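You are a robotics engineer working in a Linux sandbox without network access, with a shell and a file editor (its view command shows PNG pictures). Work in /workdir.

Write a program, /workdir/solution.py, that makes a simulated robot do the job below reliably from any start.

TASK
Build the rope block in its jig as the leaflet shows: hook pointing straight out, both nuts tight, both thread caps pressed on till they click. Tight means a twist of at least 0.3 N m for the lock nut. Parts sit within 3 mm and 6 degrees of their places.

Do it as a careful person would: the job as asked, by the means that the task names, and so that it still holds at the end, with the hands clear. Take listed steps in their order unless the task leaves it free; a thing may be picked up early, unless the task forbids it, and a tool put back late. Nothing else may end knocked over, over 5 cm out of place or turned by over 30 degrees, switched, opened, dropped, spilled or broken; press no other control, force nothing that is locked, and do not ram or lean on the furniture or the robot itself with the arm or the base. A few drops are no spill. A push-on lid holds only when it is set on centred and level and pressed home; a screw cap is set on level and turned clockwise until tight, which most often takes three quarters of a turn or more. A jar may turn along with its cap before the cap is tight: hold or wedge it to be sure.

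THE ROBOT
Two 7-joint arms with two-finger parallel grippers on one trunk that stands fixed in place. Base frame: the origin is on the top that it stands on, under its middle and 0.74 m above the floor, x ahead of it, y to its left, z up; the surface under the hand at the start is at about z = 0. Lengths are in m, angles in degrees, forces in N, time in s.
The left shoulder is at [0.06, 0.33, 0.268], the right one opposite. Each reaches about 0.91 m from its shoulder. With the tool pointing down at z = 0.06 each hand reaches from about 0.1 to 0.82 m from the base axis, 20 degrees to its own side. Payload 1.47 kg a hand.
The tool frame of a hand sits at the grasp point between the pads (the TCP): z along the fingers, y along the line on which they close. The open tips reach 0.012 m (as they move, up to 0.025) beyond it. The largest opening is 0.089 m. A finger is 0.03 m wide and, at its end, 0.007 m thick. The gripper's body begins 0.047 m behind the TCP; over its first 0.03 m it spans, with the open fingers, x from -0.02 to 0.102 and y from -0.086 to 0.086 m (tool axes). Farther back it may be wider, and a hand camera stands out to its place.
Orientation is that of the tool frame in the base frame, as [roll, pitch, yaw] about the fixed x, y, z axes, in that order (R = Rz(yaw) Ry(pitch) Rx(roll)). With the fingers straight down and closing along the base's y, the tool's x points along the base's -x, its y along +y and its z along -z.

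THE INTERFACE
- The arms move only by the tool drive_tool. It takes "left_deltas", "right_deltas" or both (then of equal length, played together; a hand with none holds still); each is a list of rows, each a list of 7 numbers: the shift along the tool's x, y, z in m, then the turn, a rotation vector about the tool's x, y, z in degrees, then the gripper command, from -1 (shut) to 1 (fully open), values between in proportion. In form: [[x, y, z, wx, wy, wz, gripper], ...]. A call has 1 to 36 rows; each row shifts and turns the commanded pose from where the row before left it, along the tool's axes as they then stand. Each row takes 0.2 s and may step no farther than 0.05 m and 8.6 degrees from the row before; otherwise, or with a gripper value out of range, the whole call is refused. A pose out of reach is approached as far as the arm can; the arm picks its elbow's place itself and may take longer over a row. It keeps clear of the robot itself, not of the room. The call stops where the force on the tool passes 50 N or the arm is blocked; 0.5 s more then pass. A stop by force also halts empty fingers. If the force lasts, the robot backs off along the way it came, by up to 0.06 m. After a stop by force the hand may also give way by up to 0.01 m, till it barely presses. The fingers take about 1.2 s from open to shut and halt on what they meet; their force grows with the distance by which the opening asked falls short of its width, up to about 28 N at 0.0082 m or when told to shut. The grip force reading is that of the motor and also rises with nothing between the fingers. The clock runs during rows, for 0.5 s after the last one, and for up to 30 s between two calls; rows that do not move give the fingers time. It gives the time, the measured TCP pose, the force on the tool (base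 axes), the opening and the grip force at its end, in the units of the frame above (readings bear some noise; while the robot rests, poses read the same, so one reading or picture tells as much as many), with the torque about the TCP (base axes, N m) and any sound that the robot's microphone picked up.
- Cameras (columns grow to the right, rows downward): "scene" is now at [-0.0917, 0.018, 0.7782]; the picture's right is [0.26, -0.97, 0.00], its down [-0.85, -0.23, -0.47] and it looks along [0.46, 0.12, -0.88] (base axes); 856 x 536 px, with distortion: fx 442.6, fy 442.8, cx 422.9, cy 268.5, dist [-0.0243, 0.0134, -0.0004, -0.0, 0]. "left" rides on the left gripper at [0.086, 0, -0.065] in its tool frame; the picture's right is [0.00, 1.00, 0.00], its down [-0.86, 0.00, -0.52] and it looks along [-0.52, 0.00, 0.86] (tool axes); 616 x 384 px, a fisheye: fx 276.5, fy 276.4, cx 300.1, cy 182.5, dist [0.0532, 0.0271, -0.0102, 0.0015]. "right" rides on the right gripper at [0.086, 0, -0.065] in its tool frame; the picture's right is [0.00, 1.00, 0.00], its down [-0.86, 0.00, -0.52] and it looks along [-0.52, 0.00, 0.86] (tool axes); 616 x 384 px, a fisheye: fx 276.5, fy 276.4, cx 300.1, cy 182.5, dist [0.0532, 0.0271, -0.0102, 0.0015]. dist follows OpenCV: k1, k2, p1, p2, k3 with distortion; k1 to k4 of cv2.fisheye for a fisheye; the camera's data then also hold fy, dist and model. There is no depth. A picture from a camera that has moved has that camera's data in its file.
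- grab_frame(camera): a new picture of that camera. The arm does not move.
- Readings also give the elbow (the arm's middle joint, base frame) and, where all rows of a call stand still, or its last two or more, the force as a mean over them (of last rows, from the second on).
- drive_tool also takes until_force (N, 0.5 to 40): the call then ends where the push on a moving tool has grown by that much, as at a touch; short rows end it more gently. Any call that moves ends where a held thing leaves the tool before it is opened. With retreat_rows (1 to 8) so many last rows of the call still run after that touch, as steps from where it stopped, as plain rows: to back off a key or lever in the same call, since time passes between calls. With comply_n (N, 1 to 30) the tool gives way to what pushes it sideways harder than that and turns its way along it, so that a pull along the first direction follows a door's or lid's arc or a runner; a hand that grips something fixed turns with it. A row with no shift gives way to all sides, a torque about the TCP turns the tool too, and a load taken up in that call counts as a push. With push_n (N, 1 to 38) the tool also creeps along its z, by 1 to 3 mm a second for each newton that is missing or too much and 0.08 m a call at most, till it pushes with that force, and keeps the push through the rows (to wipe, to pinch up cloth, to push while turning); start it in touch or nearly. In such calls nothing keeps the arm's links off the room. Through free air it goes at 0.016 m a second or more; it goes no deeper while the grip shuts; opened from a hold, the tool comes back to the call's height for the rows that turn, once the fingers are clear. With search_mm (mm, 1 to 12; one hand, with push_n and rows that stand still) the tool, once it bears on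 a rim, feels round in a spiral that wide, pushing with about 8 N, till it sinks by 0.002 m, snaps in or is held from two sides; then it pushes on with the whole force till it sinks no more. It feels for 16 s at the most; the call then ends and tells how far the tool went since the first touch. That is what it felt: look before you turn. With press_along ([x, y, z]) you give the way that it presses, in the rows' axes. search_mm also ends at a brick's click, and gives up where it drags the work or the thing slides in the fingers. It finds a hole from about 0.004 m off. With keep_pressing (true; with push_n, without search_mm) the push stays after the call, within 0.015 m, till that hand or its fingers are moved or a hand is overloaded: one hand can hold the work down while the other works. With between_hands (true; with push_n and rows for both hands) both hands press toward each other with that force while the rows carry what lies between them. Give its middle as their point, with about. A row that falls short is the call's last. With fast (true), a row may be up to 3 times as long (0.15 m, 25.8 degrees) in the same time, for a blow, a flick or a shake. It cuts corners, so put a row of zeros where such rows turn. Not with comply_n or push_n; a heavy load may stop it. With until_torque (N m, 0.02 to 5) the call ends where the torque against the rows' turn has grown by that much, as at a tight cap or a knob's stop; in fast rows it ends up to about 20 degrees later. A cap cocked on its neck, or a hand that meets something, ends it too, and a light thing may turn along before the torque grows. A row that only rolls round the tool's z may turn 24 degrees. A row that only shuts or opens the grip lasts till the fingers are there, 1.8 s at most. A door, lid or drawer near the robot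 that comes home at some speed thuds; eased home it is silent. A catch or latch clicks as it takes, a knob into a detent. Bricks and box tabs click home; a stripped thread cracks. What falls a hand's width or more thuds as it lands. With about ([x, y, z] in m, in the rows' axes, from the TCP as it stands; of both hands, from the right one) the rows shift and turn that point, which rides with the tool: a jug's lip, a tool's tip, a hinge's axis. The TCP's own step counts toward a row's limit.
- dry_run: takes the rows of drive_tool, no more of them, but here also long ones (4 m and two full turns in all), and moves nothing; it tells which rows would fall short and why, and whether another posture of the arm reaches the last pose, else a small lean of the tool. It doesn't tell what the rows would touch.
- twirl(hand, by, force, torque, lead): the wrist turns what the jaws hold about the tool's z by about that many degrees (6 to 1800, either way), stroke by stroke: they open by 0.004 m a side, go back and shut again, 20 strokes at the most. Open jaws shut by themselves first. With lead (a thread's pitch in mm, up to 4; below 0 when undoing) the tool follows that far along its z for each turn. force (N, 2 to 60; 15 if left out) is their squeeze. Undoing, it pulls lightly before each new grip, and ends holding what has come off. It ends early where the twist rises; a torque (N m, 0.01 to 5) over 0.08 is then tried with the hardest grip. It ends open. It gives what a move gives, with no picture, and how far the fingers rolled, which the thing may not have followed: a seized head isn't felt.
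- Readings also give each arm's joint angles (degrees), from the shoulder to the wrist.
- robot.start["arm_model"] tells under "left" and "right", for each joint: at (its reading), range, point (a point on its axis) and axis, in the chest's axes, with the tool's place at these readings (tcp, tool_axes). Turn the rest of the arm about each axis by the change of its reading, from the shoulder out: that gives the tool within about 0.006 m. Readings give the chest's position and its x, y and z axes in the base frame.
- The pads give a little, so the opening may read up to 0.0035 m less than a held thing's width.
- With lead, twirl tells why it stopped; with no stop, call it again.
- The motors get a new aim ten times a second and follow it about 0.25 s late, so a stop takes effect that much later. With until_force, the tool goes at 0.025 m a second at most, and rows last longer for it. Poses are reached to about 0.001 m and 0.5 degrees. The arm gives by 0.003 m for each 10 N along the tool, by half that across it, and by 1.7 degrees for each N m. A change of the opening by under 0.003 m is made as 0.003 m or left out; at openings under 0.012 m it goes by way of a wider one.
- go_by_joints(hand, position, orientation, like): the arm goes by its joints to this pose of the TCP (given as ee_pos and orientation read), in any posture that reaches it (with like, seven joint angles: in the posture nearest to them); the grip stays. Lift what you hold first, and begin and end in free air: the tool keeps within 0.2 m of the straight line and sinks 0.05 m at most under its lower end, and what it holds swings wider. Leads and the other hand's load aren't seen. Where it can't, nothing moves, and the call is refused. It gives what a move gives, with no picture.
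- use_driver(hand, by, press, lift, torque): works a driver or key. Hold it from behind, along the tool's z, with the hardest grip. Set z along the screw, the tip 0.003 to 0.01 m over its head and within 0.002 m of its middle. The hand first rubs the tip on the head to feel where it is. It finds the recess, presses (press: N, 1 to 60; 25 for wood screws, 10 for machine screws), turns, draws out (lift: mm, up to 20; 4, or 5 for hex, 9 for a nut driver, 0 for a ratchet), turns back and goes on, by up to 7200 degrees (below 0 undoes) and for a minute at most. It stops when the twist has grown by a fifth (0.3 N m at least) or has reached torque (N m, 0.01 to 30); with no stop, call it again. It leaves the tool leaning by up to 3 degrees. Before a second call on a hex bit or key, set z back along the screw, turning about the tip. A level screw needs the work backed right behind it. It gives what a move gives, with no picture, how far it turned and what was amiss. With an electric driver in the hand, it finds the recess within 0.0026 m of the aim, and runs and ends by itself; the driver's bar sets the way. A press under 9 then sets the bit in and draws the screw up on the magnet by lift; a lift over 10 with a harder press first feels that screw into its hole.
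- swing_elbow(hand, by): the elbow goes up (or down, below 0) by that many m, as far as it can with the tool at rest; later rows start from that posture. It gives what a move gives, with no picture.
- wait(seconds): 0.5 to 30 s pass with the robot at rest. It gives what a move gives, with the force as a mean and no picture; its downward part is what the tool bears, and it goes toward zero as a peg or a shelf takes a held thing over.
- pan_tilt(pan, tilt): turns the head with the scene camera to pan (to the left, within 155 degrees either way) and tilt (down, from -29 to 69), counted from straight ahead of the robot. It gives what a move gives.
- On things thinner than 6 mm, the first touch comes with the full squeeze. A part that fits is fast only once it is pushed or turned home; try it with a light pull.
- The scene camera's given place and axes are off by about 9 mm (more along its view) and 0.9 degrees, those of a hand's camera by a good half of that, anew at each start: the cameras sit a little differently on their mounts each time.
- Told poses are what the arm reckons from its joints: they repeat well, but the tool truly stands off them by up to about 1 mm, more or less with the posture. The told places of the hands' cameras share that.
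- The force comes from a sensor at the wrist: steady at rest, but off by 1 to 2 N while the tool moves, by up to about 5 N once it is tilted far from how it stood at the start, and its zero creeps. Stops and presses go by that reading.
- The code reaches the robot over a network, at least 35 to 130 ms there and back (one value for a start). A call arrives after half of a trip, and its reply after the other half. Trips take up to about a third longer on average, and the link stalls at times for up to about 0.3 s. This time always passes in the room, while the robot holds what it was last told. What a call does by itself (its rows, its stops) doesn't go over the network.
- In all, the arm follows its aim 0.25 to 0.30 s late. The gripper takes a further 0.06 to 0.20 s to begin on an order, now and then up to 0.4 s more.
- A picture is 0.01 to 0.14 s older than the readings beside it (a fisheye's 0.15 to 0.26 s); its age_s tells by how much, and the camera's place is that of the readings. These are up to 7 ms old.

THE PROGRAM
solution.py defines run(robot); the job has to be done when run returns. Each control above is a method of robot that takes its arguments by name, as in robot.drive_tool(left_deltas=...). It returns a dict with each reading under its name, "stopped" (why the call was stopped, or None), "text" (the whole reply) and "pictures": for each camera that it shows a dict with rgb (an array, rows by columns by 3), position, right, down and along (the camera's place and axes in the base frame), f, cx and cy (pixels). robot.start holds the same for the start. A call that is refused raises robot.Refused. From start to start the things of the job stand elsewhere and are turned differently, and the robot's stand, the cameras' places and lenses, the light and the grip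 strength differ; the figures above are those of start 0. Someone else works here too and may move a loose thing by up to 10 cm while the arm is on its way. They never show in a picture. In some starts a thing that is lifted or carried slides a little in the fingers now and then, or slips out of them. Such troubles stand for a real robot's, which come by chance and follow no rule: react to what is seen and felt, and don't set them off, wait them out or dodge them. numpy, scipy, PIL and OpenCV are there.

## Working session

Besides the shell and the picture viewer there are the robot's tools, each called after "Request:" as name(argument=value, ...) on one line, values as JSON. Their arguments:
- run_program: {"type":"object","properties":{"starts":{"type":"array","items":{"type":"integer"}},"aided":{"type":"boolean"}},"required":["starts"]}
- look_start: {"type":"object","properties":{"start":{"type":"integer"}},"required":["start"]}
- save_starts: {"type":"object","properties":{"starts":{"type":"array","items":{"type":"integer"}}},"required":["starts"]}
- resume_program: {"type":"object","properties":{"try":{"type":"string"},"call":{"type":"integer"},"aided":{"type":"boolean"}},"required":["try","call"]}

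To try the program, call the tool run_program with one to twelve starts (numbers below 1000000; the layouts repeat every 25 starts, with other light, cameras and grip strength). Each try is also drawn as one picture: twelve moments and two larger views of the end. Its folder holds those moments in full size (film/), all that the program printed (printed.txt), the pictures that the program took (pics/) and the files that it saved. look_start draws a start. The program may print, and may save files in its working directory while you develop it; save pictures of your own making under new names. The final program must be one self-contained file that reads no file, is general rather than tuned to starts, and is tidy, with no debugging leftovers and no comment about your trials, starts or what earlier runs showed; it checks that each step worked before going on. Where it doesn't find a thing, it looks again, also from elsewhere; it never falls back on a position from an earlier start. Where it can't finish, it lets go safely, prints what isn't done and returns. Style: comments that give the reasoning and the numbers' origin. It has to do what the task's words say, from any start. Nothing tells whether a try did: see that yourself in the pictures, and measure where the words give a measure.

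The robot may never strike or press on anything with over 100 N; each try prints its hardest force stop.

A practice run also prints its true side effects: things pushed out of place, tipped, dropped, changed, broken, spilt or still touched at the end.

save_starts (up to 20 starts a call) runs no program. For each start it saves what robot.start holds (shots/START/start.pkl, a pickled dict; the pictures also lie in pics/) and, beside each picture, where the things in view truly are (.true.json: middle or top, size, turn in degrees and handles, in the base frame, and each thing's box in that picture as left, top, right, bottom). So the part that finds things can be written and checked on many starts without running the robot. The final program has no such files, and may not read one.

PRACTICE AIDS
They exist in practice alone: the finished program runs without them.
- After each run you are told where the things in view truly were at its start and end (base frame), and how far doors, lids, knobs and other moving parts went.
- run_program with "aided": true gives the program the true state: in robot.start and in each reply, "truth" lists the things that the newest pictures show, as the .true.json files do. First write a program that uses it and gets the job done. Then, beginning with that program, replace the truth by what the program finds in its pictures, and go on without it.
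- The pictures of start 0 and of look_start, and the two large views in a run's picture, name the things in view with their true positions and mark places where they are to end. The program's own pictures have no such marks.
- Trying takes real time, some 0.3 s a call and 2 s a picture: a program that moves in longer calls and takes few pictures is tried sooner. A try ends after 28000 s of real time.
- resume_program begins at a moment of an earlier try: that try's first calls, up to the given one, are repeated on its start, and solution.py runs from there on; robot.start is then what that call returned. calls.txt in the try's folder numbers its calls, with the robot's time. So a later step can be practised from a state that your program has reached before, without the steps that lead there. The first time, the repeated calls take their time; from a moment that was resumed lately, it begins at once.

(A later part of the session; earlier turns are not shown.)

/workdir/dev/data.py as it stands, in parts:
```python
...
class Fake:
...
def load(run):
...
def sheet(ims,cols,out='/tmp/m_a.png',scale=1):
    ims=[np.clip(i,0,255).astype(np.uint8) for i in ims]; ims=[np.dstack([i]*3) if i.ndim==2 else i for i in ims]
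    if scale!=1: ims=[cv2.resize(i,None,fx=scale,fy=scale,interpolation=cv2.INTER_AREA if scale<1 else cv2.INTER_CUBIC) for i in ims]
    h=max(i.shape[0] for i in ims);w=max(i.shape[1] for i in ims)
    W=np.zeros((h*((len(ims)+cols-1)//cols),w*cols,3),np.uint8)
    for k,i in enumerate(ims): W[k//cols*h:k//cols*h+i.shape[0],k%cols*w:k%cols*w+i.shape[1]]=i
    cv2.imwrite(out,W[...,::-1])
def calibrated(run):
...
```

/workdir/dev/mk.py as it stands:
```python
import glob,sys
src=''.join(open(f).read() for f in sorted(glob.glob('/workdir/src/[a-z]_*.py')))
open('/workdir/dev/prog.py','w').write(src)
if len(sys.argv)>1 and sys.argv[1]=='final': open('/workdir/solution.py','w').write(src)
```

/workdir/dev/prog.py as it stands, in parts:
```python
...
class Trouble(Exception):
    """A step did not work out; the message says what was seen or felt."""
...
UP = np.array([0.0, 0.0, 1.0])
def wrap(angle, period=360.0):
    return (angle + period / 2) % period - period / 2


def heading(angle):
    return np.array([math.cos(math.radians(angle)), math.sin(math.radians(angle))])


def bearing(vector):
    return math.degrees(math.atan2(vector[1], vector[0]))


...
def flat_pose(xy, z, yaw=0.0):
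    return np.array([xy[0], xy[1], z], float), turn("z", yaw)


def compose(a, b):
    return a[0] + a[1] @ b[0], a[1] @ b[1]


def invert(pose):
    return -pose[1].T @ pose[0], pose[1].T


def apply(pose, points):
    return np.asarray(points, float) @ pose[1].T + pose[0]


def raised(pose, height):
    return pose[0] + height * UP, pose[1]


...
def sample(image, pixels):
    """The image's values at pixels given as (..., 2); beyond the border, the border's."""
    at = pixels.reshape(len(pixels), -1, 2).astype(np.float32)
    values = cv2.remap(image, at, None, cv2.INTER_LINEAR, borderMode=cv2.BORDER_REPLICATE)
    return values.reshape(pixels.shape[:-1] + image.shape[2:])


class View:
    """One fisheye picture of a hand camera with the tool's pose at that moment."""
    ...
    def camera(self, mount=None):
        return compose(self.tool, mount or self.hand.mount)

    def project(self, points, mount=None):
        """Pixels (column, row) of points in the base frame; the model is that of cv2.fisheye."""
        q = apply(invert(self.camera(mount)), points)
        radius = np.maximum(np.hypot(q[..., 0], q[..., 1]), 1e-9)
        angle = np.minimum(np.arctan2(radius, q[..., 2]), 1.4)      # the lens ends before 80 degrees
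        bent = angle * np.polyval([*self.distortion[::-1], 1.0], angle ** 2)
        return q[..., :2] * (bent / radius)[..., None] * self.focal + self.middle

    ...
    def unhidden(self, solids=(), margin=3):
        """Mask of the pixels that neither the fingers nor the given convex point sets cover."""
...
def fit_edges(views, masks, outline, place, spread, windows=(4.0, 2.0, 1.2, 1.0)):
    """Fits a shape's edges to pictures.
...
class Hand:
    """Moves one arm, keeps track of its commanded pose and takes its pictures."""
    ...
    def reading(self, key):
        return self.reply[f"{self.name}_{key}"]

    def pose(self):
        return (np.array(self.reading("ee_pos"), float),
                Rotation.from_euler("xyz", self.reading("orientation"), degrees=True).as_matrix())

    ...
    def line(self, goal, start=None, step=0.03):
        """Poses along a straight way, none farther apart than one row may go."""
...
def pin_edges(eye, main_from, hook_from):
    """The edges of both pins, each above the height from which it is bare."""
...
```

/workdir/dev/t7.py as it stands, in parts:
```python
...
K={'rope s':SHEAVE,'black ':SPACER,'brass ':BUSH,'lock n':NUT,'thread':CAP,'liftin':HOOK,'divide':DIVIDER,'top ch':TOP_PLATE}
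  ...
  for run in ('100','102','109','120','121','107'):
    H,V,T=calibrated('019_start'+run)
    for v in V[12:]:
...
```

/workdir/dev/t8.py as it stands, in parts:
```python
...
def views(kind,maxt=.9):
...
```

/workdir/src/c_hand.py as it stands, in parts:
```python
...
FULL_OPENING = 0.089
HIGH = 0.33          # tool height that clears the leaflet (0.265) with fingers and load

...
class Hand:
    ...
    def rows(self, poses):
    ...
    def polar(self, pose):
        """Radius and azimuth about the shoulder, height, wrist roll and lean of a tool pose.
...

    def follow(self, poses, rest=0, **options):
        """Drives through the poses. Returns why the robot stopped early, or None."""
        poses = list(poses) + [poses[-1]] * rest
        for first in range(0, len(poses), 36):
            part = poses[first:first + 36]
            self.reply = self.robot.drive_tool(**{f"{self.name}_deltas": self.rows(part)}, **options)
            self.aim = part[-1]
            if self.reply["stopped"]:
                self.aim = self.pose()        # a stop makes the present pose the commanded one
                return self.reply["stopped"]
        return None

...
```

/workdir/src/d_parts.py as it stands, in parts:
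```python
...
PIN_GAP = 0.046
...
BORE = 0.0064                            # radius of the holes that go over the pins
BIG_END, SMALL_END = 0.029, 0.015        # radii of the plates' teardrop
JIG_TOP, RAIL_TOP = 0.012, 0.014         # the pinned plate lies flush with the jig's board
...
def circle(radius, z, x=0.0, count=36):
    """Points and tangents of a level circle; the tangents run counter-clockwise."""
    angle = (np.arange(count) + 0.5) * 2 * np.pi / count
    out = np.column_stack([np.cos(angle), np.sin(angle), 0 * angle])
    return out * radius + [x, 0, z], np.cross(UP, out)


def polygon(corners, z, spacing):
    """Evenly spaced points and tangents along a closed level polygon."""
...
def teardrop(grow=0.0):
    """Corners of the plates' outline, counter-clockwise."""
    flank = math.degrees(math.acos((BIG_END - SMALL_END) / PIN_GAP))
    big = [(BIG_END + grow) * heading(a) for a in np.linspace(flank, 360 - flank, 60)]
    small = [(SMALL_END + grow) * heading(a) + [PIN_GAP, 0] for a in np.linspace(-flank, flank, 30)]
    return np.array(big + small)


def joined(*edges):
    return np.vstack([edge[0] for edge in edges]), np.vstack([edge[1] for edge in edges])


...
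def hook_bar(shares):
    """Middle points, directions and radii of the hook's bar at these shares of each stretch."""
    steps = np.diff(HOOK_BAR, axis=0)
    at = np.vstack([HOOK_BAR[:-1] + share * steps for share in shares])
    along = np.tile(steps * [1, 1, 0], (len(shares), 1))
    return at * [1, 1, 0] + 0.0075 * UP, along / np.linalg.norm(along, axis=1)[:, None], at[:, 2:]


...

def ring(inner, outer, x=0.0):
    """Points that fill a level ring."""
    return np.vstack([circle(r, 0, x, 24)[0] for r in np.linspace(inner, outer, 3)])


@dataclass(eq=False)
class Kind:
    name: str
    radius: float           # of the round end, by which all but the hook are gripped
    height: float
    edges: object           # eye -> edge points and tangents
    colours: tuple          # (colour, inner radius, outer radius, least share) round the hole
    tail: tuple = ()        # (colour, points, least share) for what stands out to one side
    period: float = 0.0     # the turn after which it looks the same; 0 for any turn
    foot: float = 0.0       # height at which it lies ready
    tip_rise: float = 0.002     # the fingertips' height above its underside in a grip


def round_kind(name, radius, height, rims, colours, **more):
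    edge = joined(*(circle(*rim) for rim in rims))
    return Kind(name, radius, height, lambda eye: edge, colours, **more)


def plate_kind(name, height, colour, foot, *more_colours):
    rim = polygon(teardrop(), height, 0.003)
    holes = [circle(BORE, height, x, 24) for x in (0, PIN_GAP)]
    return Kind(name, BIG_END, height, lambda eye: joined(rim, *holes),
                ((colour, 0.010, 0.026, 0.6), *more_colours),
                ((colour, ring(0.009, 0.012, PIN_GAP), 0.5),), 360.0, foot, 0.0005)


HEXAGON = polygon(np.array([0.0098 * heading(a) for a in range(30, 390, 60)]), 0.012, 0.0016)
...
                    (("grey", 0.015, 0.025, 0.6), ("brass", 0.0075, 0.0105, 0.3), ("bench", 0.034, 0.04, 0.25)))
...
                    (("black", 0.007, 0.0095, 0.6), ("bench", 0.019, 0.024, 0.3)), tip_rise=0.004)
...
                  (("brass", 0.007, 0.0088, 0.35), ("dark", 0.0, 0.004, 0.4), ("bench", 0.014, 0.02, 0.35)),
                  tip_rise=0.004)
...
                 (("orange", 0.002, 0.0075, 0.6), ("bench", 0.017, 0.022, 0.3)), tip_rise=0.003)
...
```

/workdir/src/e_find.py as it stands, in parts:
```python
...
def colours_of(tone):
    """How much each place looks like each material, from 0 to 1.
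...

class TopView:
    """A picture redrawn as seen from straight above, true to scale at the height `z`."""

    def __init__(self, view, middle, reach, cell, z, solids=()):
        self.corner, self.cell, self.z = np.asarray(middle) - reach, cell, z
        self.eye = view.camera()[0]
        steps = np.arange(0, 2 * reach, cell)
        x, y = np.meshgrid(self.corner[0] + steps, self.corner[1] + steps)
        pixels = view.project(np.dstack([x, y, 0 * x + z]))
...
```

```bash
cd /workdir; python3 - <<'E'
s=open('src/d_parts.py').read()
a=s.index('def ring(')
s=s[:a]+'''def ring(inner, outer, x=0.0):
    """Points that fill a level ring."""
    return np.vstack([circle(r, 0, x, 24)[0] for r in np.linspace(inner, outer, 3)])


@dataclass(eq=False)
class Kind:
    name: str
    radius: float           # of the round end, by which all but the hook are gripped
    height: float
    edges: object           # eye -> edge points and tangents
    colours: tuple          # (colour, inner radius, outer radius, least share) round the hole
    tail: tuple = ()        # (colour, points, least share) that tell how it is turned
    period: float = 0.0     # the turn after which it looks the same; 0 for any turn
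    foot: float = 0.0       # height at which it lies ready
    tip_rise: float = 0.002     # the fingertips' height above its underside in a grip


def round_kind(name, radius, height, rims, colours, **more):
    edge = joined(*(circle(*rim) for rim in rims))
    return Kind(name, radius, height, lambda eye: edge, colours, **more)


def plate_kind(name, height, foot, colour, around, grow=0.0):
    edge = joined(polygon(teardrop(grow), height, 0.003), *(circle(BORE, height, x, 24) for x in (0, PIN_GAP)))
    inside, outside = (polygon(teardrop(grow + by), 0, 0.004)[0] for by in (-0.003, 0.004))
    return Kind(name, BIG_END, height, lambda eye: edge,
                ((colour, 0.010, 0.027, 0.6), ("no " + colour, 0.031, 0.036, 0.55), (around, 0.034, 0.046, 0.4)),
                ((colour, inside[inside[:, 0] > 0.02], 0.6), ("no " + colour, outside[outside[:, 0] > 0.02], 0.6)),
                360.0, foot, 0.0005)


SHEAVE = round_kind("sheave", 0.028, 0.016, ((0.028, 0.0154), (0.0109, 0.016), (BORE, 0.016)),
                    (("grey", 0.015, 0.026, 0.7), ("brass", 0.0075, 0.0105, 0.35), ("bench", 0.034, 0.04, 0.25)))
SPACER = round_kind("spacer", 0.011, 0.016, ((0.0108, 0.016), (BORE, 0.016)),
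                    (("black", 0.007, 0.0105, 0.6), ("dark", 0.0, 0.007, 0.7), ("no black", 0.014, 0.018, 0.6),
                     ("bench", 0.018, 0.024, 0.45)), tip_rise=0.004)
BUSH = round_kind("brass bush", 0.0095, 0.016, ((0.009, 0.016), (BORE, 0.016)),
                  (("brass", 0.007, 0.0088, 0.45), ("dark", 0.0, 0.004, 0.6), ("no yellow", 0.011, 0.015, 0.85),
                   ("bench", 0.013, 0.019, 0.45)), tip_rise=0.004)
CAP = round_kind("thread cap", 0.009, 0.015, ((0.009, 0.0135),),
                 (("orange", 0.0, 0.008, 0.7), ("no orange", 0.011, 0.015, 0.6), ("bench", 0.017, 0.022, 0.35)),
                 tip_rise=0.003)
NUT_EDGE = joined(polygon(np.array([0.0098 * heading(a) for a in range(30, 390, 60)]), 0.012, 0.0016),
                  circle(0.005, 0.012, count=24))
NUT = Kind("lock nut", 0.0085, 0.012, lambda eye: NUT_EDGE,
           (("grey", 0.006, 0.008, 0.55), ("dark", 0.0, 0.003, 0.2), ("no grey", 0.012, 0.015, 0.6),
            ("bench", 0.013, 0.018, 0.3)), period=60.0)
HOOK = Kind("hook", 0.015, 0.015, hook_edges,
            (("yellow", 0.0112, 0.014, 0.5), ("no yellow", 0.0, 0.008, 0.7), ("no yellow", 0.018, 0.022, 0.65)),
            (("yellow", hook_bar((0.25, 0.75))[0] * [1, 1, 0], 0.7),), 360.0, tip_rise=0.001)
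DIVIDER = plate_kind("divider plate", 0.004, RAIL_TOP, "grey", "bench")
TOP_PLATE = plate_kind("top plate", 0.006, RAIL_TOP, "red", "bench")
PINNED_PLATE = plate_kind("pinned plate", JIG_TOP, 0.0, "red", "wood", grow=0.0013)   # with its pocket's edge
'''
open('src/d_parts.py','w').write(s)
s=open('src/e_find.py').read()
a=s.index('class TopView')
s=s[:a]+'''class Map:
    """Pictures redrawn as one view from straight above, true to scale at the parts' height."""

    LEVEL = 0.015

    def __init__(self, low, high, cell):
        self.corner, self.cell = np.asarray(low, float), cell
        x, y = np.meshgrid(np.arange(low[0], high[0], cell), np.arange(low[1], high[1], cell))
        self.points = np.dstack([x, y, 0 * x + self.LEVEL]).astype(np.float32)
        self.total, self.weight = np.zeros(self.points.shape, np.float32), np.zeros(x.shape, np.float32)
        self.views, self.colours = [], None

    def add(self, view, solids=()):
        """Close and steep views count most; none is used beyond 55 degrees from the vertical."""
        eye = view.camera()[0]
        low, high = (np.maximum(0, (eye[:2] + s * 1.45 * eye[2] - self.corner) / self.cell).astype(int)
                     for s in (-1, 1))
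        part = np.s_[low[1]:high[1], low[0]:high[0]]
        if self.weight[part].size:
            distance = np.linalg.norm(self.points[part] - eye, axis=-1)
            steep = (eye[2] - self.LEVEL) / distance
            pixels = view.project(self.points[part])
            weight = sample(view.unhidden(solids), pixels) * (steep > 0.57) * steep ** 12 / distance ** 2
            self.total[part] += weight[..., None] * sample(view.tone, pixels)
            self.weight[part] += weight
        self.views.append(view)
        self.colours = None
        return self

    def colour(self, name):
        if self.colours is None:
            seen = (self.weight > 0).astype(np.float32)
            tone = (self.total + 1e-9) / (self.weight[..., None] + 1e-9)
            self.colours = {key: share * seen for key, share in colours_of(tone).items()} | {"seen": seen}
        return self.colours["seen"] - self.colours[name[3:]] if name.startswith("no ") else self.colours[name]

    def ring_share(self, colour, inner, outer):
        half = math.ceil(outer / self.cell) + 1
        radius = np.hypot(*np.mgrid[-half:half + 1, -half:half + 1]) * self.cell
        kernel = np.clip(np.minimum(radius - inner, outer - radius) / self.cell + 0.5, 0, 1)
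        return cv2.filter2D(self.colour(colour), -1, kernel / kernel.sum(), borderType=cv2.BORDER_CONSTANT)

    def cells(self, points):
        return (points[..., :2] - self.corner) / self.cell

    def find(self, kind):
        """The places where the kind's colours are seen, as (score, pose), the best first."""
        score = np.float32(1)
        for colour, inner, outer, least in kind.colours:
            share = self.ring_share(colour, inner, outer)
            score = score * share * (share >= least)
        found = []
        for _ in range(10):
            row, column = np.unravel_index(score.argmax(), score.shape)
            best, xy, yaw = float(score[row, column]), self.points[row, column, :2], 0.0
            if best <= 0:
                break
            cv2.circle(score, (int(column), int(row)), round(1.6 * kind.radius / self.cell), 0, -1)
            if kind.tail:
                yaws = np.arange(0, 360, 2.0)
                fits = np.ones(len(yaws))
                for colour, points, least in kind.tail:
                    turned = np.array([apply(flat_pose(xy, 0, a), points) for a in yaws])
                    share = sample(self.colour(colour), self.cells(turned)).mean(1)
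                    fits *= share * (share >= least)
                best, yaw = best * fits.max(), bearing(sum(heading(a) for a in yaws[fits >= 0.95 * fits.max()]))
            if best > 0:
                found.append((best ** (1 / len(kind.colours + kind.tail)), flat_pose(xy, kind.foot, yaw)))
        return sorted(found, key=lambda item: -item[0])
'''
open('src/e_find.py','w').write(s)
E
cat > dev/t9.py <<'E'
from t7 import *
import time,sys
K['pinned']=PINNED_PLATE
def cyl(xy,r,z0,z1): return np.vstack([circle(r,z,count=12)[0]+[*xy,0] for z in np.linspace(z0,z1,6)])
solids=[cyl((0,0),.055,0,.3),cyl((.06,.33),.066,0,.3),cyl((.06,-.33),.066,0,.3)]
def tpose(t):
    k=K[t['name'][:6]]; c=np.array(t['centre'][:2])
    return c-(.016 if 'plate' in k.name else .0337*(k is HOOK))*heading(t['yaw'])
ims=[]
for run in ('100','102','109','120','121','107'):
    H,V,T=calibrated('019_start'+run); t0=time.time()
    M=Map((-.05,-.65),(.95,.7),.00125)
    for v in V[2:12]+[v for n in H for v in [w for w in V[12:] if w.hand.name==n][:7]]: M.add(v,solids)
    T=list({(t['name'],*np.round(t['centre'][:2],2)):t for v in V[:19] for t in v.truth}.values())
    print(run,round(time.time()-t0,1))
    for n,k in K.items():
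        tr=[(tpose(t),t['yaw']) for t in T if t['name'][:6]==n]; o=[]
        for s,p in M.find(k):
            d=[np.linalg.norm(p[0][:2]-c) for c,y in tr]
            o.append(f'{s:.2f}/{min(d)*1e3:.0f}'+(f'/{wrap(bearing(p[1][:,0])-tr[np.argmin(d)][1]):.0f}d' if k.tail else '') if d and min(d)<.01 else f'FP{s:.2f}@{p[0][0]:.2f},{p[0][1]:.2f}')
        print('  ',n,len(tr),*o)
    ims.append((M.total/(M.weight[...,None]+1e-9)*110).transpose(1,0,2)[::-1,::-1])
sheet(ims,3,scale=.58)
E
python3 dev/mk.py; cd dev; python3 t9.py
```

```text
100 1.0
   rope s 3 0.99/1 0.99/1 0.97/0
   black  2 1.00/2 0.98/2 FP0.82@0.75,0.00 FP0.82@0.77,-0.30 FP0.79@0.76,-0.28 FP0.77@0.77,-0.44 FP0.77@0.75,0.50 FP0.69@0.75,-0.41 FP0.67@0.76,0.55
   brass  1 0.94/1
   lock n 2 1.00/1 0.99/1 FP0.63@0.30,-0.28 FP0.55@0.29,-0.28 FP0.55@0.20,-0.28 FP0.48@0.77,0.63 FP0.45@0.15,-0.57
   thread 2 1.00/1 1.00/3
   liftin 1 0.97/0/4d
   divide 2 0.88/1/0d 0.87/1/0d FP0.66@0.61,0.40 FP0.65@0.55,0.47
   top ch 1 FP0.91@0.25,0.12 0.87/1/1d
   pinned 1 0.91/1/0d FP0.76@0.38,-0.16
102 1.0
   rope s 3 0.99/1 0.97/2 0.96/1
   black  2 0.99/2 0.98/4 FP0.84@0.90,-0.49 FP0.79@0.75,-0.49 FP0.73@0.01,-0.50
   brass  1 1.00/1 FP0.58@0.56,0.19
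   lock n 2 1.00/2 1.00/1 FP0.55@0.84,-0.20 FP0.54@0.93,-0.49 FP0.53@0.26,-0.59 FP0.48@0.76,-0.50 FP0.47@0.55,-0.60 FP0.44@0.28,-0.54
   thread 2 1.00/1 1.00/1
   liftin 1 0.98/2/4d
   divide 2 0.88/1/0d 0.88/1/-1d FP0.64@0.66,-0.30 FP0.59@0.58,-0.29
   top ch 1 FP0.91@0.57,-0.00 0.85/1/1d
   pinned 1 0.91/1/-1d FP0.74@0.28,-0.13
109 0.9
   rope s 3 1.00/0 0.99/1 0.97/1
   black  2 1.00/2 1.00/3 FP0.76@0.87,0.49 FP0.74@0.71,0.49
   brass  1 0.99/1
   lock n 2 1.00/2 0.99/2 FP0.58@0.89,0.05 FP0.58@0.89,0.49 FP0.56@0.89,0.03 FP0.56@0.65,0.49 FP0.52@0.73,0.49
   thread 2 1.00/1 1.00/1
   liftin 1 0.96/2/-1d
   divide 2 0.89/0/0d 0.88/0/0d
   top ch 1 FP0.91@0.43,-0.00 0.87/0/0d
   pinned 1 0.91/1/0d FP0.72@0.71,0.13
120 0.9
   rope s 3 1.00/0 0.98/0 0.97/1
   black  2 1.00/2 0.99/1 FP0.85@0.80,-0.28 FP0.83@0.80,-0.41 FP0.80@0.80,-0.40 FP0.79@0.80,0.42 FP0.76@0.81,-0.56 FP0.76@0.81,-0.43 FP0.75@0.80,-0.54 FP0.75@0.80,-0.52
   brass  1 0.99/1
   lock n 2 1.00/1 0.82/0 FP0.73@0.26,-0.47 FP0.59@0.82,0.50 FP0.47@0.58,-0.04
   thread 2 1.00/1 1.00/1
   liftin 1 0.97/1/3d
   divide 2 0.86/1/0d 0.85/2/0d
   top ch 1 FP0.91@0.30,-0.03 0.87/1/1d
   pinned 1 0.91/1/0d FP0.73@0.43,-0.31
121 0.9
   rope s 3 1.00/2 0.99/0 0.92/1
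   black  2 0.99/2 0.99/2 FP0.86@0.80,0.28 FP0.83@0.81,-0.42 FP0.82@0.80,0.30 FP0.81@0.80,0.40 FP0.80@0.80,0.42 FP0.78@0.81,-0.56 FP0.76@0.81,-0.55 FP0.75@0.79,0.46
   brass  1 0.99/1
   lock n 2 1.00/2 1.00/1 FP0.72@0.27,-0.47 FP0.58@0.32,-0.48 FP0.57@0.30,-0.48 FP0.56@0.81,0.49 FP0.55@0.31,-0.48 FP0.45@0.25,0.58
   thread 2 1.00/3 0.99/1
   liftin 1 0.98/1/3d
   divide 2 0.88/1/1d 0.87/1/-1d
   top ch 1 FP0.91@0.30,-0.03 0.87/1/1d
   pinned 1 0.91/1/0d FP0.76@0.43,-0.31
107 0.8
   rope s 3 0.99/1 0.97/1 0.88/1
   black  2 1.00/1 0.97/2 FP0.76@0.29,-0.47 FP0.76@0.77,-0.41 FP0.74@0.76,-0.39 FP0.72@0.75,0.33 FP0.71@0.76,-0.38 FP0.69@0.74,0.41 FP0.68@0.75,-0.35 FP0.68@0.74,0.43
   brass  1 1.00/1 FP0.75@0.26,-0.12 FP0.67@0.32,-0.33 FP0.65@0.23,-0.33 FP0.63@0.28,0.11 FP0.62@0.31,0.16
   lock n 2 1.00/2 1.00/1 FP0.71@0.75,-0.51 FP0.70@0.75,-0.59 FP0.69@0.20,-0.47 FP0.67@0.75,-0.53 FP0.66@0.76,-0.61 FP0.63@0.76,-0.63 FP0.60@0.75,0.04 FP0.57@0.26,-0.48
   thread 2 1.00/1 0.99/1
   liftin 1 0.98/2/1d
   divide 2 0.87/1/-2d 0.85/3/1d FP0.69@0.81,-0.48 FP0.66@0.85,-0.59
   top ch 1 FP0.91@0.25,-0.03 0.85/1/1d
   pinned 1 0.91/1/0d
```

View /tmp/m_a.png

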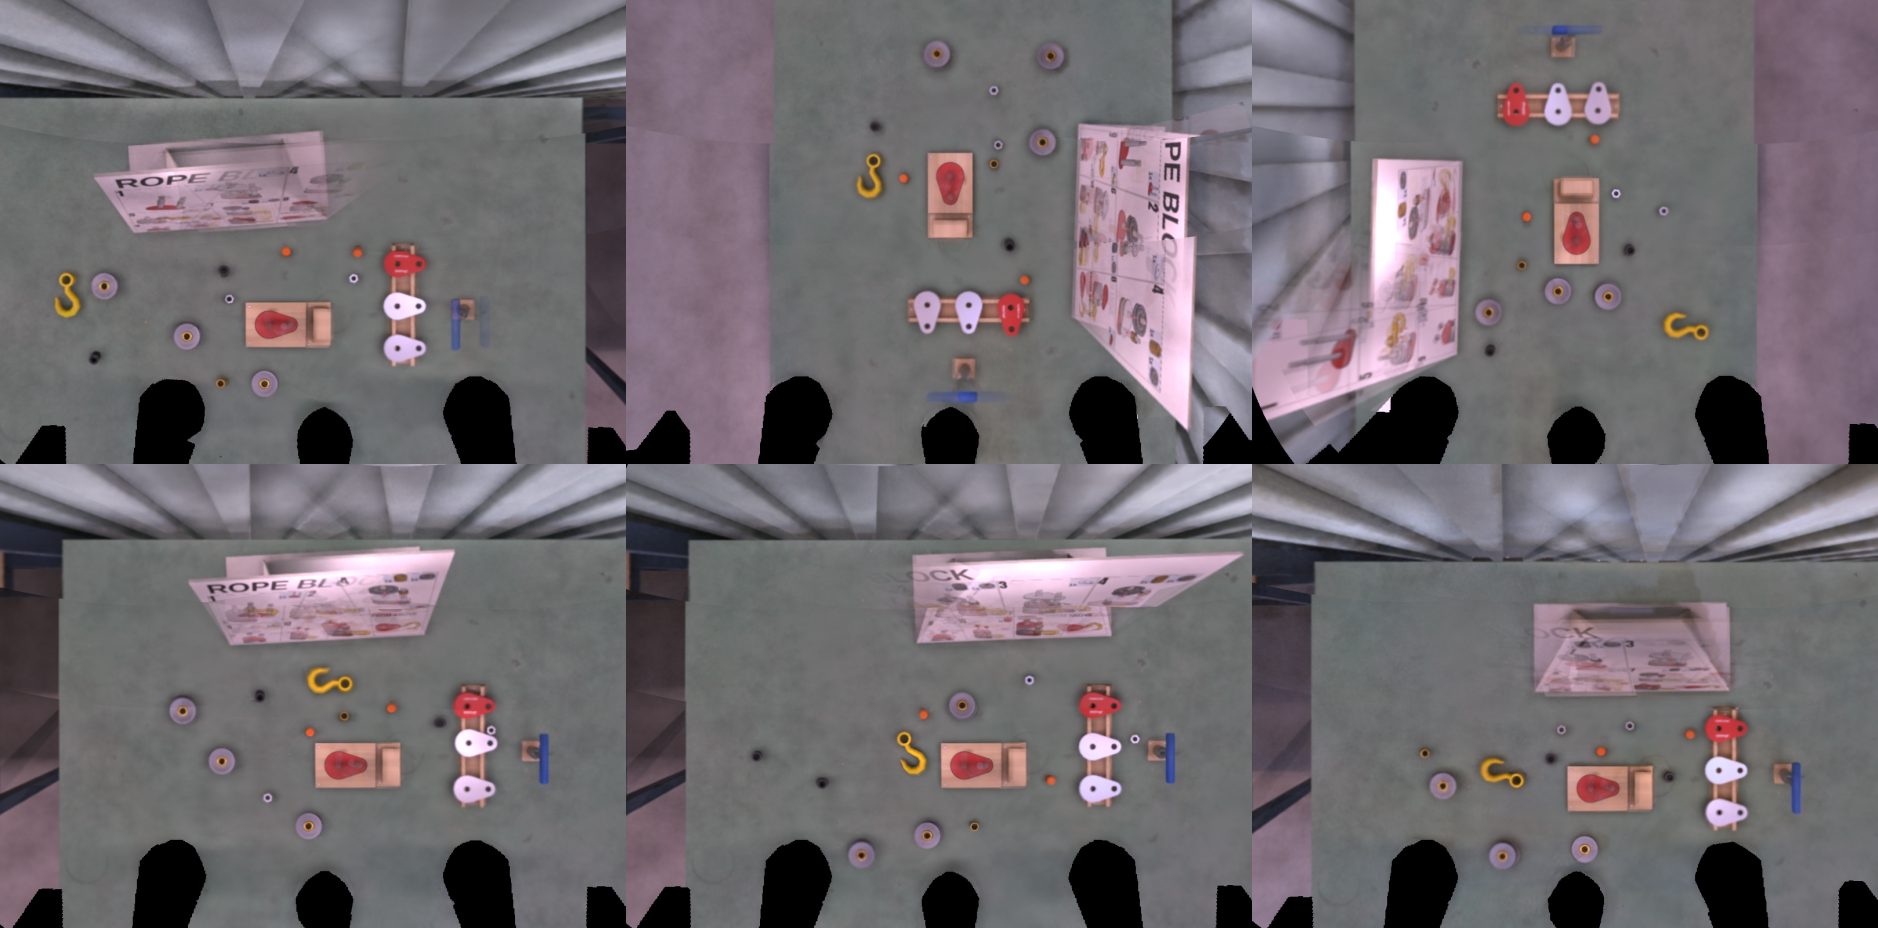

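```bash
cd /workdir/dev; cat > t10.py <<'E'
from data import *
def joints(h,pose):
    z=pose[1][:,2]; f=pose[0]-.247*z; t=h.shoulder-f; t-=(t@z)*z; w=f+.076*t/np.linalg.norm(t)
    d=w-h.shoulder; L=np.linalg.norm(d); u=d/L; a=np.clip((.2977**2+L*L-.3512**2)/(2*L),-.2977,.2977)
    n=UP-u[2]*u; n/=np.linalg.norm(n)
    return w,h.shoulder+a*u+n*math.sqrt(.2977**2-a*a),np.cross(n,u)
for run in ('100','109'):
    calls=pickle.load(open(f'/workdir/runs/019_start{run}/calls.pkl','rb')); H={n:Hand(Fake(calls[0][2]),n) for n in('left','right')}
    for n,h in H.items():
        o=[]
        for nm,k,r in calls:
            if nm=='start' or n+'_deltas' in k or k.get('hand')==n:
                h.reply=r; w,e,s=joints(h,h.pose()); d=h.reading('elbow')-e
                o.append(f"{'J' if 'hand' in k else ''}{d@s*100:.0f}")
        print(run,n,' '.join(o[:60]))
ims=[]
for run in ('120','107'):
    H,V,T=calibrated('019_start'+run)
    t=[t for t in T if t['name'][:6]=='divide'][0]; print([ (t['name'],t['centre'],t['size'],t['yaw']) for t in T if t['name'][:6] in('divide','top ch','blue b','pinned','block ')])
    c=np.array(t['centre'][:2])
    M=Map(c-[.2,.2],c+[.22,.1],.0005)
    for v in V[2:]: M.add(v)
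    im=(M.total/(M.weight[...,None]+1e-9)*110).copy()
    for k in range(-20,22): 
        cv2.line(im,(400+20*k,400),(400+20*k,395-5*(k%5==0)),(0,255,255)); cv2.line(im,(400,400+20*k),(395-5*(k%5==0),400+20*k),(0,255,255))
    ims.append(im[::-1])
sheet(ims,2)
E
python3 t10.py
```

```text
100 left -5 -5 J0 0 -12 1 2 -0 -6 -4 -3 -7 -9 -8 -17 -20 -22 -20 7 5 7 2 1 2 8 4 8 -3 -1 -3 -4
100 right -1 -1 J-0 -0 12 -1 -2 0 6 17 20 19 15 12 7 -2 8 4 -18 -17 -18 -13 -10 -13 -13 -8 -12 -8 8 -9 -17
109 left 5 5 J5 4 -9 1 1 -0 -1 0 1 0 0 0 0 -0 -1 -1 1 0 1 5 4 5 0 -3 0 7
109 right -6 -6 J-0 -0 12 -1 -2 0 6 8 10 6 6 7 4 2 5 3 -7 -6 -7 -6 -4 -6 -5 9 -6 8 11 8 19
[('divider plate', [0.25, -0.323, 0.016], [0.09, 0.058, 0.004], -90.0), ('divider plate', [0.349, -0.327, 0.016], [0.09, 0.058, 0.004], -90.0), ('top cheek plate', [0.43, -0.323, 0.017], [0.09, 0.058, 0.006], -90.0), ('pinned cheek plate', [0.3, -0.046, 0.051], [0.09, 0.058, 0.09], -90.0), ('blue box spanner', [0.33, -0.45, 0.054], [0.084, 0.027, 0.095], 0.0), ('block leaflet', [0.665, -0.001, 0.133], [0.42, 0.193, 0.265], -87.0)]
[('divider plate', [0.2, -0.323, 0.016], [0.09, 0.058, 0.004], -90.0), ('divider plate', [0.29, -0.323, 0.016], [0.09, 0.058, 0.004], -90.0), ('top cheek plate', [0.38, -0.323, 0.017], [0.09, 0.058, 0.006], -90.0), ('block leaflet', [0.553, -0.119, 0.133], [0.42, 0.193, 0.265], -90.0), ('pinned cheek plate', [0.25, -0.046, 0.051], [0.09, 0.058, 0.09], -90.0), ('blue box spanner', [0.28, -0.45, 0.054], [0.084, 0.027, 0.095], 0.0)]
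```

View /tmp/m_a.png

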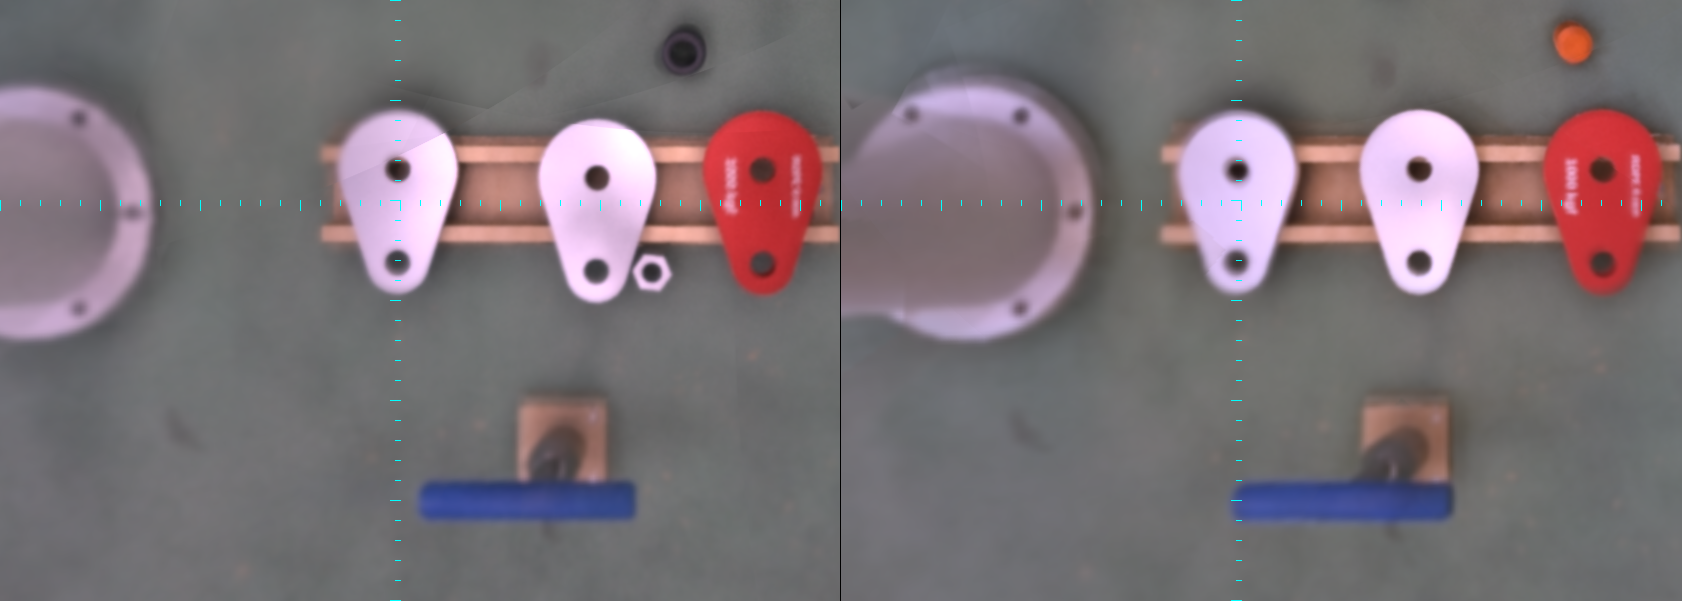

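```bash
cd /workdir; df -h . | tail -1; du -sh runs; python3 - <<'E'
import pickle,glob
for f in ('019_start109','019_start100'):
    calls=pickle.load(open(f'runs/{f}/calls.pkl','rb'))
    t=0
    for n,k,r in calls[:7]:
        print(n,k.get('hand'),r.get('time'),r.get('stopped'),r.get('left_ee_pos'),r.get('left_elbow'),r.get('left_joint angles'))
import os
print(os.listdir('runs/016_start1'))
for d in sorted(glob.glob('runs/01[0-6]*/calls.pkl')):
    for n,k,r in pickle.load(open(d,'rb')):
        if n=='twirl' or 'heard' in r: print(d[5:8],n,{a:b for a,b in k.items() if 'delt' not in a},{a:b for a,b in r.items() if not a.startswith(('left_','right_','chest','head','text','pict','truth'))})
E
```

```text
/dev/vda        252G  2.2G   80G   3% /
622M	runs
start None 0.0 None [0.3694, 0.1309, 0.3636] [0.043, 0.4, 0.557] [60.8, -23.0, -21.9, 115.4, -8.4, 86.1, -138.9]
drive_tool None 0.8 None [0.3694, 0.1309, 0.3597] [0.0429, 0.401, 0.557] [60.8, -23.1, -21.9, 116.0, -8.4, 85.6, -138.9]
drive_tool None 1.8 None [0.3695, 0.1308, 0.3598] [0.0429, 0.401, 0.557] [60.8, -23.1, -21.9, 116.0, -8.4, 85.5, -138.9]
go_by_joints right 5.2 None [0.3695, 0.1308, 0.3598] [0.0429, 0.401, 0.557] [60.8, -23.1, -21.9, 116.0, -8.4, 85.5, -138.9]
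go_by_joints left 6.9 stopped (left hand): the arm was blocked; the commanded pose is now the measured one [0.3704, 0.1938, 0.3619] [0.0058, 0.408, 0.55] [46.1, -28.0, -17.4, 120.0, -6.5, 86.9, -109.5]
drive_tool None 8.9 stopped in row 3 (left hand): the arm was blocked (forearm on something outside); the commanded pose is now the measured one [0.3693, 0.2068, 0.3594] [-0.0049, 0.398, 0.5499] [39.2, -28.1, -13.4, 120.9, -5.2, 87.2, -103.8]
grab_frame None None None None None None
start None 0.0 None [0.3771, 0.4666, 0.3303] [0.008, 0.2549, 0.5509] [-45.5, -27.4, 17.2, 124.8, 8.0, 81.7, 148.5]
drive_tool None 1.4 None [0.3773, 0.4669, 0.3603] [0.0099, 0.257, 0.5521] [-45.7, -26.7, 16.8, 119.4, 7.5, 86.4, 148.7]
drive_tool None 2.4 None [0.3773, 0.4669, 0.3603] [0.0099, 0.257, 0.5521] [-45.7, -26.8, 16.8, 119.4, 7.5, 86.4, 148.7]
go_by_joints left 6.2 None [0.3, 0.36, 0.3501] [-0.113, 0.3099, 0.5101] [-6.7, -45.9, -0.2, 134.2, -0.2, 91.8, -7.0]
go_by_joints right 9.6 None [0.3, 0.3601, 0.3499] [-0.112, 0.3102, 0.5101] [-6.8, -45.8, -0.2, 134.3, -0.2, 91.8, -7.0]
drive_tool None 10.8 None [0.3001, 0.3601, 0.3297] [-0.116, 0.3091, 0.507] [-6.7, -46.8, -0.3, 138.1, -0.2, 88.9, -6.9]
grab_frame None None None None None None
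['film', 'calls.txt', 'solution.py', 'printed.txt', 'calls.pkl', 'pics', 'film.png']
015 twirl {'hand': 'right', 'by': 720, 'lead': 1.5, 'torque': 0.5, 'force': 20} {'stopped': None, 'time': 298.8, 'fingers rolled': 720.0, 'strokes': 5}
015 twirl {'hand': 'right', 'by': 720, 'lead': 1.5, 'torque': 0.5, 'force': 20} {'stopped': None, 'time': 348.6, 'fingers rolled': 720.0, 'strokes': 5}
015 twirl {'hand': 'right', 'by': 720, 'lead': 1.5, 'torque': 0.5, 'force': 20} {'stopped': None, 'time': 398.9, 'fingers rolled': 720.0, 'strokes': 5}
015 twirl {'hand': 'right', 'by': 720, 'lead': 1.5, 'torque': 0.5, 'force': 20} {'stopped': 'the twist at the wrist rose to the torque asked for', 'time': 442.9, 'fingers rolled': 224.0, 'strokes': 5}
015 twirl {'hand': 'right', 'by': 720, 'lead': 1.5, 'torque': 0.5, 'force': 20} {'stopped': 'the twist at the wrist rose to the torque asked for', 'time': 471.0, 'fingers rolled': 168.0, 'strokes': 4}
016 twirl {'hand': 'left', 'by': 1800, 'lead': 1.5, 'torque': 0.45} {'stopped': None, 'time': 553.0, 'fingers rolled': 1060.0, 'strokes': 7}
016 twirl {'hand': 'left', 'by': 1800, 'lead': 1.5, 'torque': 0.45} {'stopped': None, 'time': 613.4, 'fingers rolled': 900.0, 'strokes': 6}
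016 drive_tool {'until_force': 20} {'stopped': "stopped in row 7 (right hand): the force on the tool changed by as much as was asked; the commanded pose now lies on the row's line, as far along as the tool got", 'time': 656.3, "right joints allow a turn about the tool's z of": [260.0, -130.0], 'heard': 'snap', 'stopped in row 7 (right hand)': "the force on the tool changed by as much as was asked; the commanded pose now lies on the row's line, as far along as the tool got"}
```

```bash
cd /workdir; python3 - <<'E'
s=open('src/c_hand.py').read()
a=s.index('    def follow(')
s=s[:a]+'''    def arm(self, pose, swing=0.0):
        """Wrist and elbow for a tool pose, the elbow above and `swing` to the side; None if out of reach.

        The lengths are those of robot.start["arm_model"].
        """
        upper, fore, along = 0.2977, 0.3512, pose[1][:, 2]
        flange = pose[0] - 0.247 * along
        inward = np.cross(along, np.cross(self.shoulder - flange, along))
        wrist = flange + 0.076 * inward / np.linalg.norm(inward)
        length = np.linalg.norm(wrist - self.shoulder)
        if not 0.135 < length < 0.635:            # some way off the folded and the stretched elbow
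            return None
        line = (wrist - self.shoulder) / length
        aside = np.cross(UP, line) / np.linalg.norm(line[:2])
        out = (upper ** 2 + length ** 2 - fore ** 2) / (2 * length)
        radius = math.sqrt(upper ** 2 - out ** 2)
        swing = np.clip(swing, -0.8 * radius, 0.8 * radius)
        return wrist, (self.shoulder + out * line + swing * aside
                       + math.sqrt(radius ** 2 - swing ** 2) * np.cross(line, aside))

    def reaches(self, pose):
        """Whether the pose is in reach with joint 7 (175 degrees either way) well within its range."""
        return abs(self.polar(pose)[3]) <= 150 and self.arm(pose) is not None

    def can_follow(self, poses):
        """Asks the robot, which also knows its joints' ranges and its own body."""
        some = [poses[i] for i in np.unique(np.linspace(0, len(poses) - 1, 36).round().astype(int))]
        try:
            reply = self.robot.dry_run(**{f"{self.name}_deltas": self.rows(some)})
        except self.robot.Refused:
            return False
        return f"{self.name} hand would fall short" not in reply

    def follow(self, poses, rest=0, **options):
        """Drives through the poses. Returns why the robot stopped early, or None."""
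        poses = list(poses) + [poses[-1]] * rest
        for first in range(0, len(poses), 36):
            part = poses[first:first + 36]
            self.reply = self.robot.drive_tool(**{f"{self.name}_deltas": self.rows(part)}, **options)
            before, self.aim = self.aim, part[-1]
            stopped = self.reply["stopped"]
            if stopped and "row's line" in stopped:       # a touch: the aim stays on the straight way
                way = self.aim[0] - before[0]
                share = (self.pose()[0] - before[0]) @ way / max(way @ way, 1e-12)
                self.aim = before[0] + share * way, self.aim[1]
            elif stopped:
                self.aim = self.pose()
            if stopped:
                return stopped
        return None

    def move(self, poses, rest=0):
        """A move through free air, which has to arrive."""
        stopped = self.follow(poses, rest)
        if stopped or np.linalg.norm(self.pose()[0] - self.aim[0]) > 0.004:
            self.aim = self.pose()
            raise Trouble(f"the {self.name} arm did not arrive: {stopped or 'it fell short'}")

    def lift(self, z):
        if z > self.aim[0][2]:
            self.move(self.line(raised(self.aim, z - self.aim[0][2]), step=0.02))

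    def lower(self, goal, force):
        """Goes down gently until the goal or a touch; returns the height still missing."""
        self.follow(self.line(goal, step=0.004), until_force=force)
        return self.pose()[0][2] - goal[0][2]

    def grip(self, opening):
        """Opens or shuts the fingers where they are; returns the opening that they reach."""
        self.opening = opening
        self.follow([self.aim], rest=1)
        return self.reading("grip_width")

    def unfold(self, goal):
        """Goes to a high pose by the joints, which puts the elbow straight above the arm."""
        _, azimuth, _, roll, _ = self.polar(goal)
        self.reply = self.robot.go_by_joints(
            hand=self.name, position=[float(v) for v in goal[0]],
            orientation=[float(v) for v in Rotation.from_matrix(goal[1]).as_euler("xyz", degrees=True)],
            like=[float(v) for v in (-self.side * azimuth, -25, 0, 135, 0, 70, self.side * roll)])
        self.aim = self.pose() if self.reply["stopped"] else goal
        if self.reply["stopped"]:
            raise Trouble(f"the {self.name} arm did not arrive: {self.reply['stopped']}")

    def look(self):
        self.reply = self.robot.wait(seconds=0.5)         # a picture is up to 0.26 s old
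        return View(self, self.robot.grab_frame(camera=self.name)["pictures"][self.name])
'''
s=s.replace("HIGH = 0.33          # tool height that clears the leaflet (0.265) with fingers and load",
            "HIGH = 0.35          # clears the leaflet (0.265) even if a move by the joints sinks by 0.05")
open('src/c_hand.py','w').write(s)

s=open('src/e_find.py').read()
s=s.replace('''    LEVEL = 0.015

    def __init__(self, low, high, cell):
        self.corner, self.cell = np.asarray(low, float), cell
''','''    def __init__(self, low, high, cell, level=0.015):
        self.corner, self.cell, self.level = np.asarray(low, float), cell, level
''').replace("self.LEVEL","self.level").replace("0 * x + self.level","0 * x + level")
s=s.replace("self.views, self.colours = [], None","self.colours = None").replace("        self.views.append(view)\n","")
s+='''
    def find_leaflet(self, jig):
        """The leaflet's lower edge: 0.42 m of paper with table before it, facing the jig.

        Returns the pose of the edge's middle, its y pointing back, or None.
        """
        half = math.ceil(0.27 / self.cell)
        y, x = np.mgrid[-half:half + 1, -half:half + 1] * self.cell
        best, pose = 0.25, None
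        for yaw in range(0, 360, 2):
            u, v = (x * c + y * s for c, s in (heading(yaw), heading(yaw + 90)))
            score = (self.points[..., :2] - jig[0][:2]) @ heading(yaw + 90) > 0.1
            for colour, patch in (("paper", (abs(u) < 0.21) & (abs(v - 0.015) < 0.01)),
                                  ("table", (abs(u) < 0.21) & (abs(v + 0.017) < 0.01)),
                                  ("no paper", (abs(abs(u) - 0.235) < 0.02) & (abs(v - 0.005) < 0.015))):
                score = score * cv2.filter2D(self.colour(colour), -1, patch / patch.sum())
            if score.max() > best:
                best, pose = score.max(), flat_pose(self.points.reshape(-1, 3)[score.argmax()], 0, yaw)
        return pose


def fit_level(views, masks, edges, pose, spread=(0.003, 3.0), windows=(4.0, 2.0, 1.2, 1.0)):
    """Fits the place and turn of a shape that lies level; returns its pose and the fit's share."""
    def place(x):
        return compose(pose, flat_pose(x, 0, x[2])), None

    x, share = fit_edges(views, masks, lambda x, eye: edges(eye), place, [spread[0], *spread], windows)
    return place(x)[0], share


def calibrate(views, jig):
    """Fits the camera's mount and the pinned plate's pose to pictures from all round the jig.

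    The told mount is off by several millimetres, while the bores leave 0.4 mm of play. The
    plate's outline gives a first fit; the pins' tips, 84 mm higher, then fix the rest.
    """
    hand = views[0].hand
    rim = polygon(teardrop(0.0013), JIG_TOP, 0.002)
    for edges, spread, windows in (
            (lambda x, eye: rim, (0.006, 1.0, 0.01, 5.0), (12, 6, 3, 1.5, 1)),
            (lambda x, eye: joined(rim, pin_edges(eye, JIG_TOP + 0.004, JIG_TOP + 0.004)),
             (0.003, 0.5, 0.002, 1.0), (2, 1.5, 1, 1))):
        def place(x, jig=jig, mount=hand.mount):
            return (compose(jig, flat_pose(x[6:8], 0, x[8])),
                    compose(mount, (x[:3], Rotation.from_rotvec(x[3:6], degrees=True).as_matrix())))

        x, share = fit_edges(views, [view.unhidden(margin=12) for view in views], edges, place,
                             np.repeat(spread, (3, 3, 2, 1)), windows)
        jig, hand.mount = place(x)
    return jig, share
'''
open('src/e_find.py','w').write(s)
E
cat > dev/t11.py <<'E'
from data import *
import time
def cyl(xy,r,z0,z1): return np.vstack([circle(r,z,count=12)[0]+[*xy,0] for z in np.linspace(z0,z1,6)])
solids=[cyl((0,0),.055,0,.3),cyl((.06,.33),.066,0,.3),cyl((.06,-.33),.066,0,.3)]
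for run in ('100','102','109','120','121','107'):
    H,V,T=load('019_start'+run); t0=time.time()
    M=Map((-.05,-.65),(.95,.7),.002);C=Map((-.05,-.65),(.95,.7),.005,0)
    for v in V[2:12]: M.add(v,solids); C.add(v,solids)
    F=M.find(PINNED_PLATE); jig=F[0][1]; p=C.find_leaflet(jig); t=[t for t in T if 'leaf' in t['name']][0]
    print(run,[round(f[0],2) for f in F],round(time.time()-t0,1),(apply(invert(p),t['centre'])).round(3),round(bearing(p[1][:,0])),t['yaw'])
    for n in H:
        j,q=calibrate([w for w in V[12:] if w.hand.name==n][:7],jig); print('   ',j[0].round(4),round(bearing(j[1][:,0]),2),round(q,2))
E
python3 dev/mk.py; cd dev; python3 t11.py
```

```text
100 [np.float64(0.85), np.float64(0.74)] 1.8 [0.017 0.1   0.133] -86 -86.0
    [0.2494 0.1195 0.    ] -90.09 0.92
    [0.2497 0.1202 0.    ] -89.97 0.89
102 [np.float64(0.88)] 1.7 [-0.003  0.104  0.133] 178 178.0
    [0.5701 0.     0.    ] 180.0 0.91
    [0.5697 0.001  0.    ] 179.99 0.92
109 [np.float64(0.88), np.float64(0.71)] 1.7 [0.002 0.1   0.133] -2 -2.0
    [ 4.304e-01 -1.000e-04  0.000e+00] 0.11 0.91
    [ 4.309e-01 -3.000e-04  0.000e+00] -0.18 0.89
120 [np.float64(0.83), np.float64(0.74)] 1.6 [0.004 0.095 0.133] -88 -87.0
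    [ 0.3    -0.0299  0.    ] -90.01 0.9
    [ 0.2999 -0.0301  0.    ] -89.96 0.9
121 [np.float64(0.73)] 1.6 [-0.011  0.097  0.133] -90 -88.0
    [ 0.4302 -0.3135  0.    ] -89.65 0.46
    [ 0.4326 -0.3146  0.    ] -89.63 0.57
107 [np.float64(0.83)] 1.6 [0.007 0.098 0.133] -88 -90.0
    [ 0.25   -0.0307  0.    ] -90.06 0.89
    [ 0.2496 -0.0302  0.    ] -89.92 0.9
```

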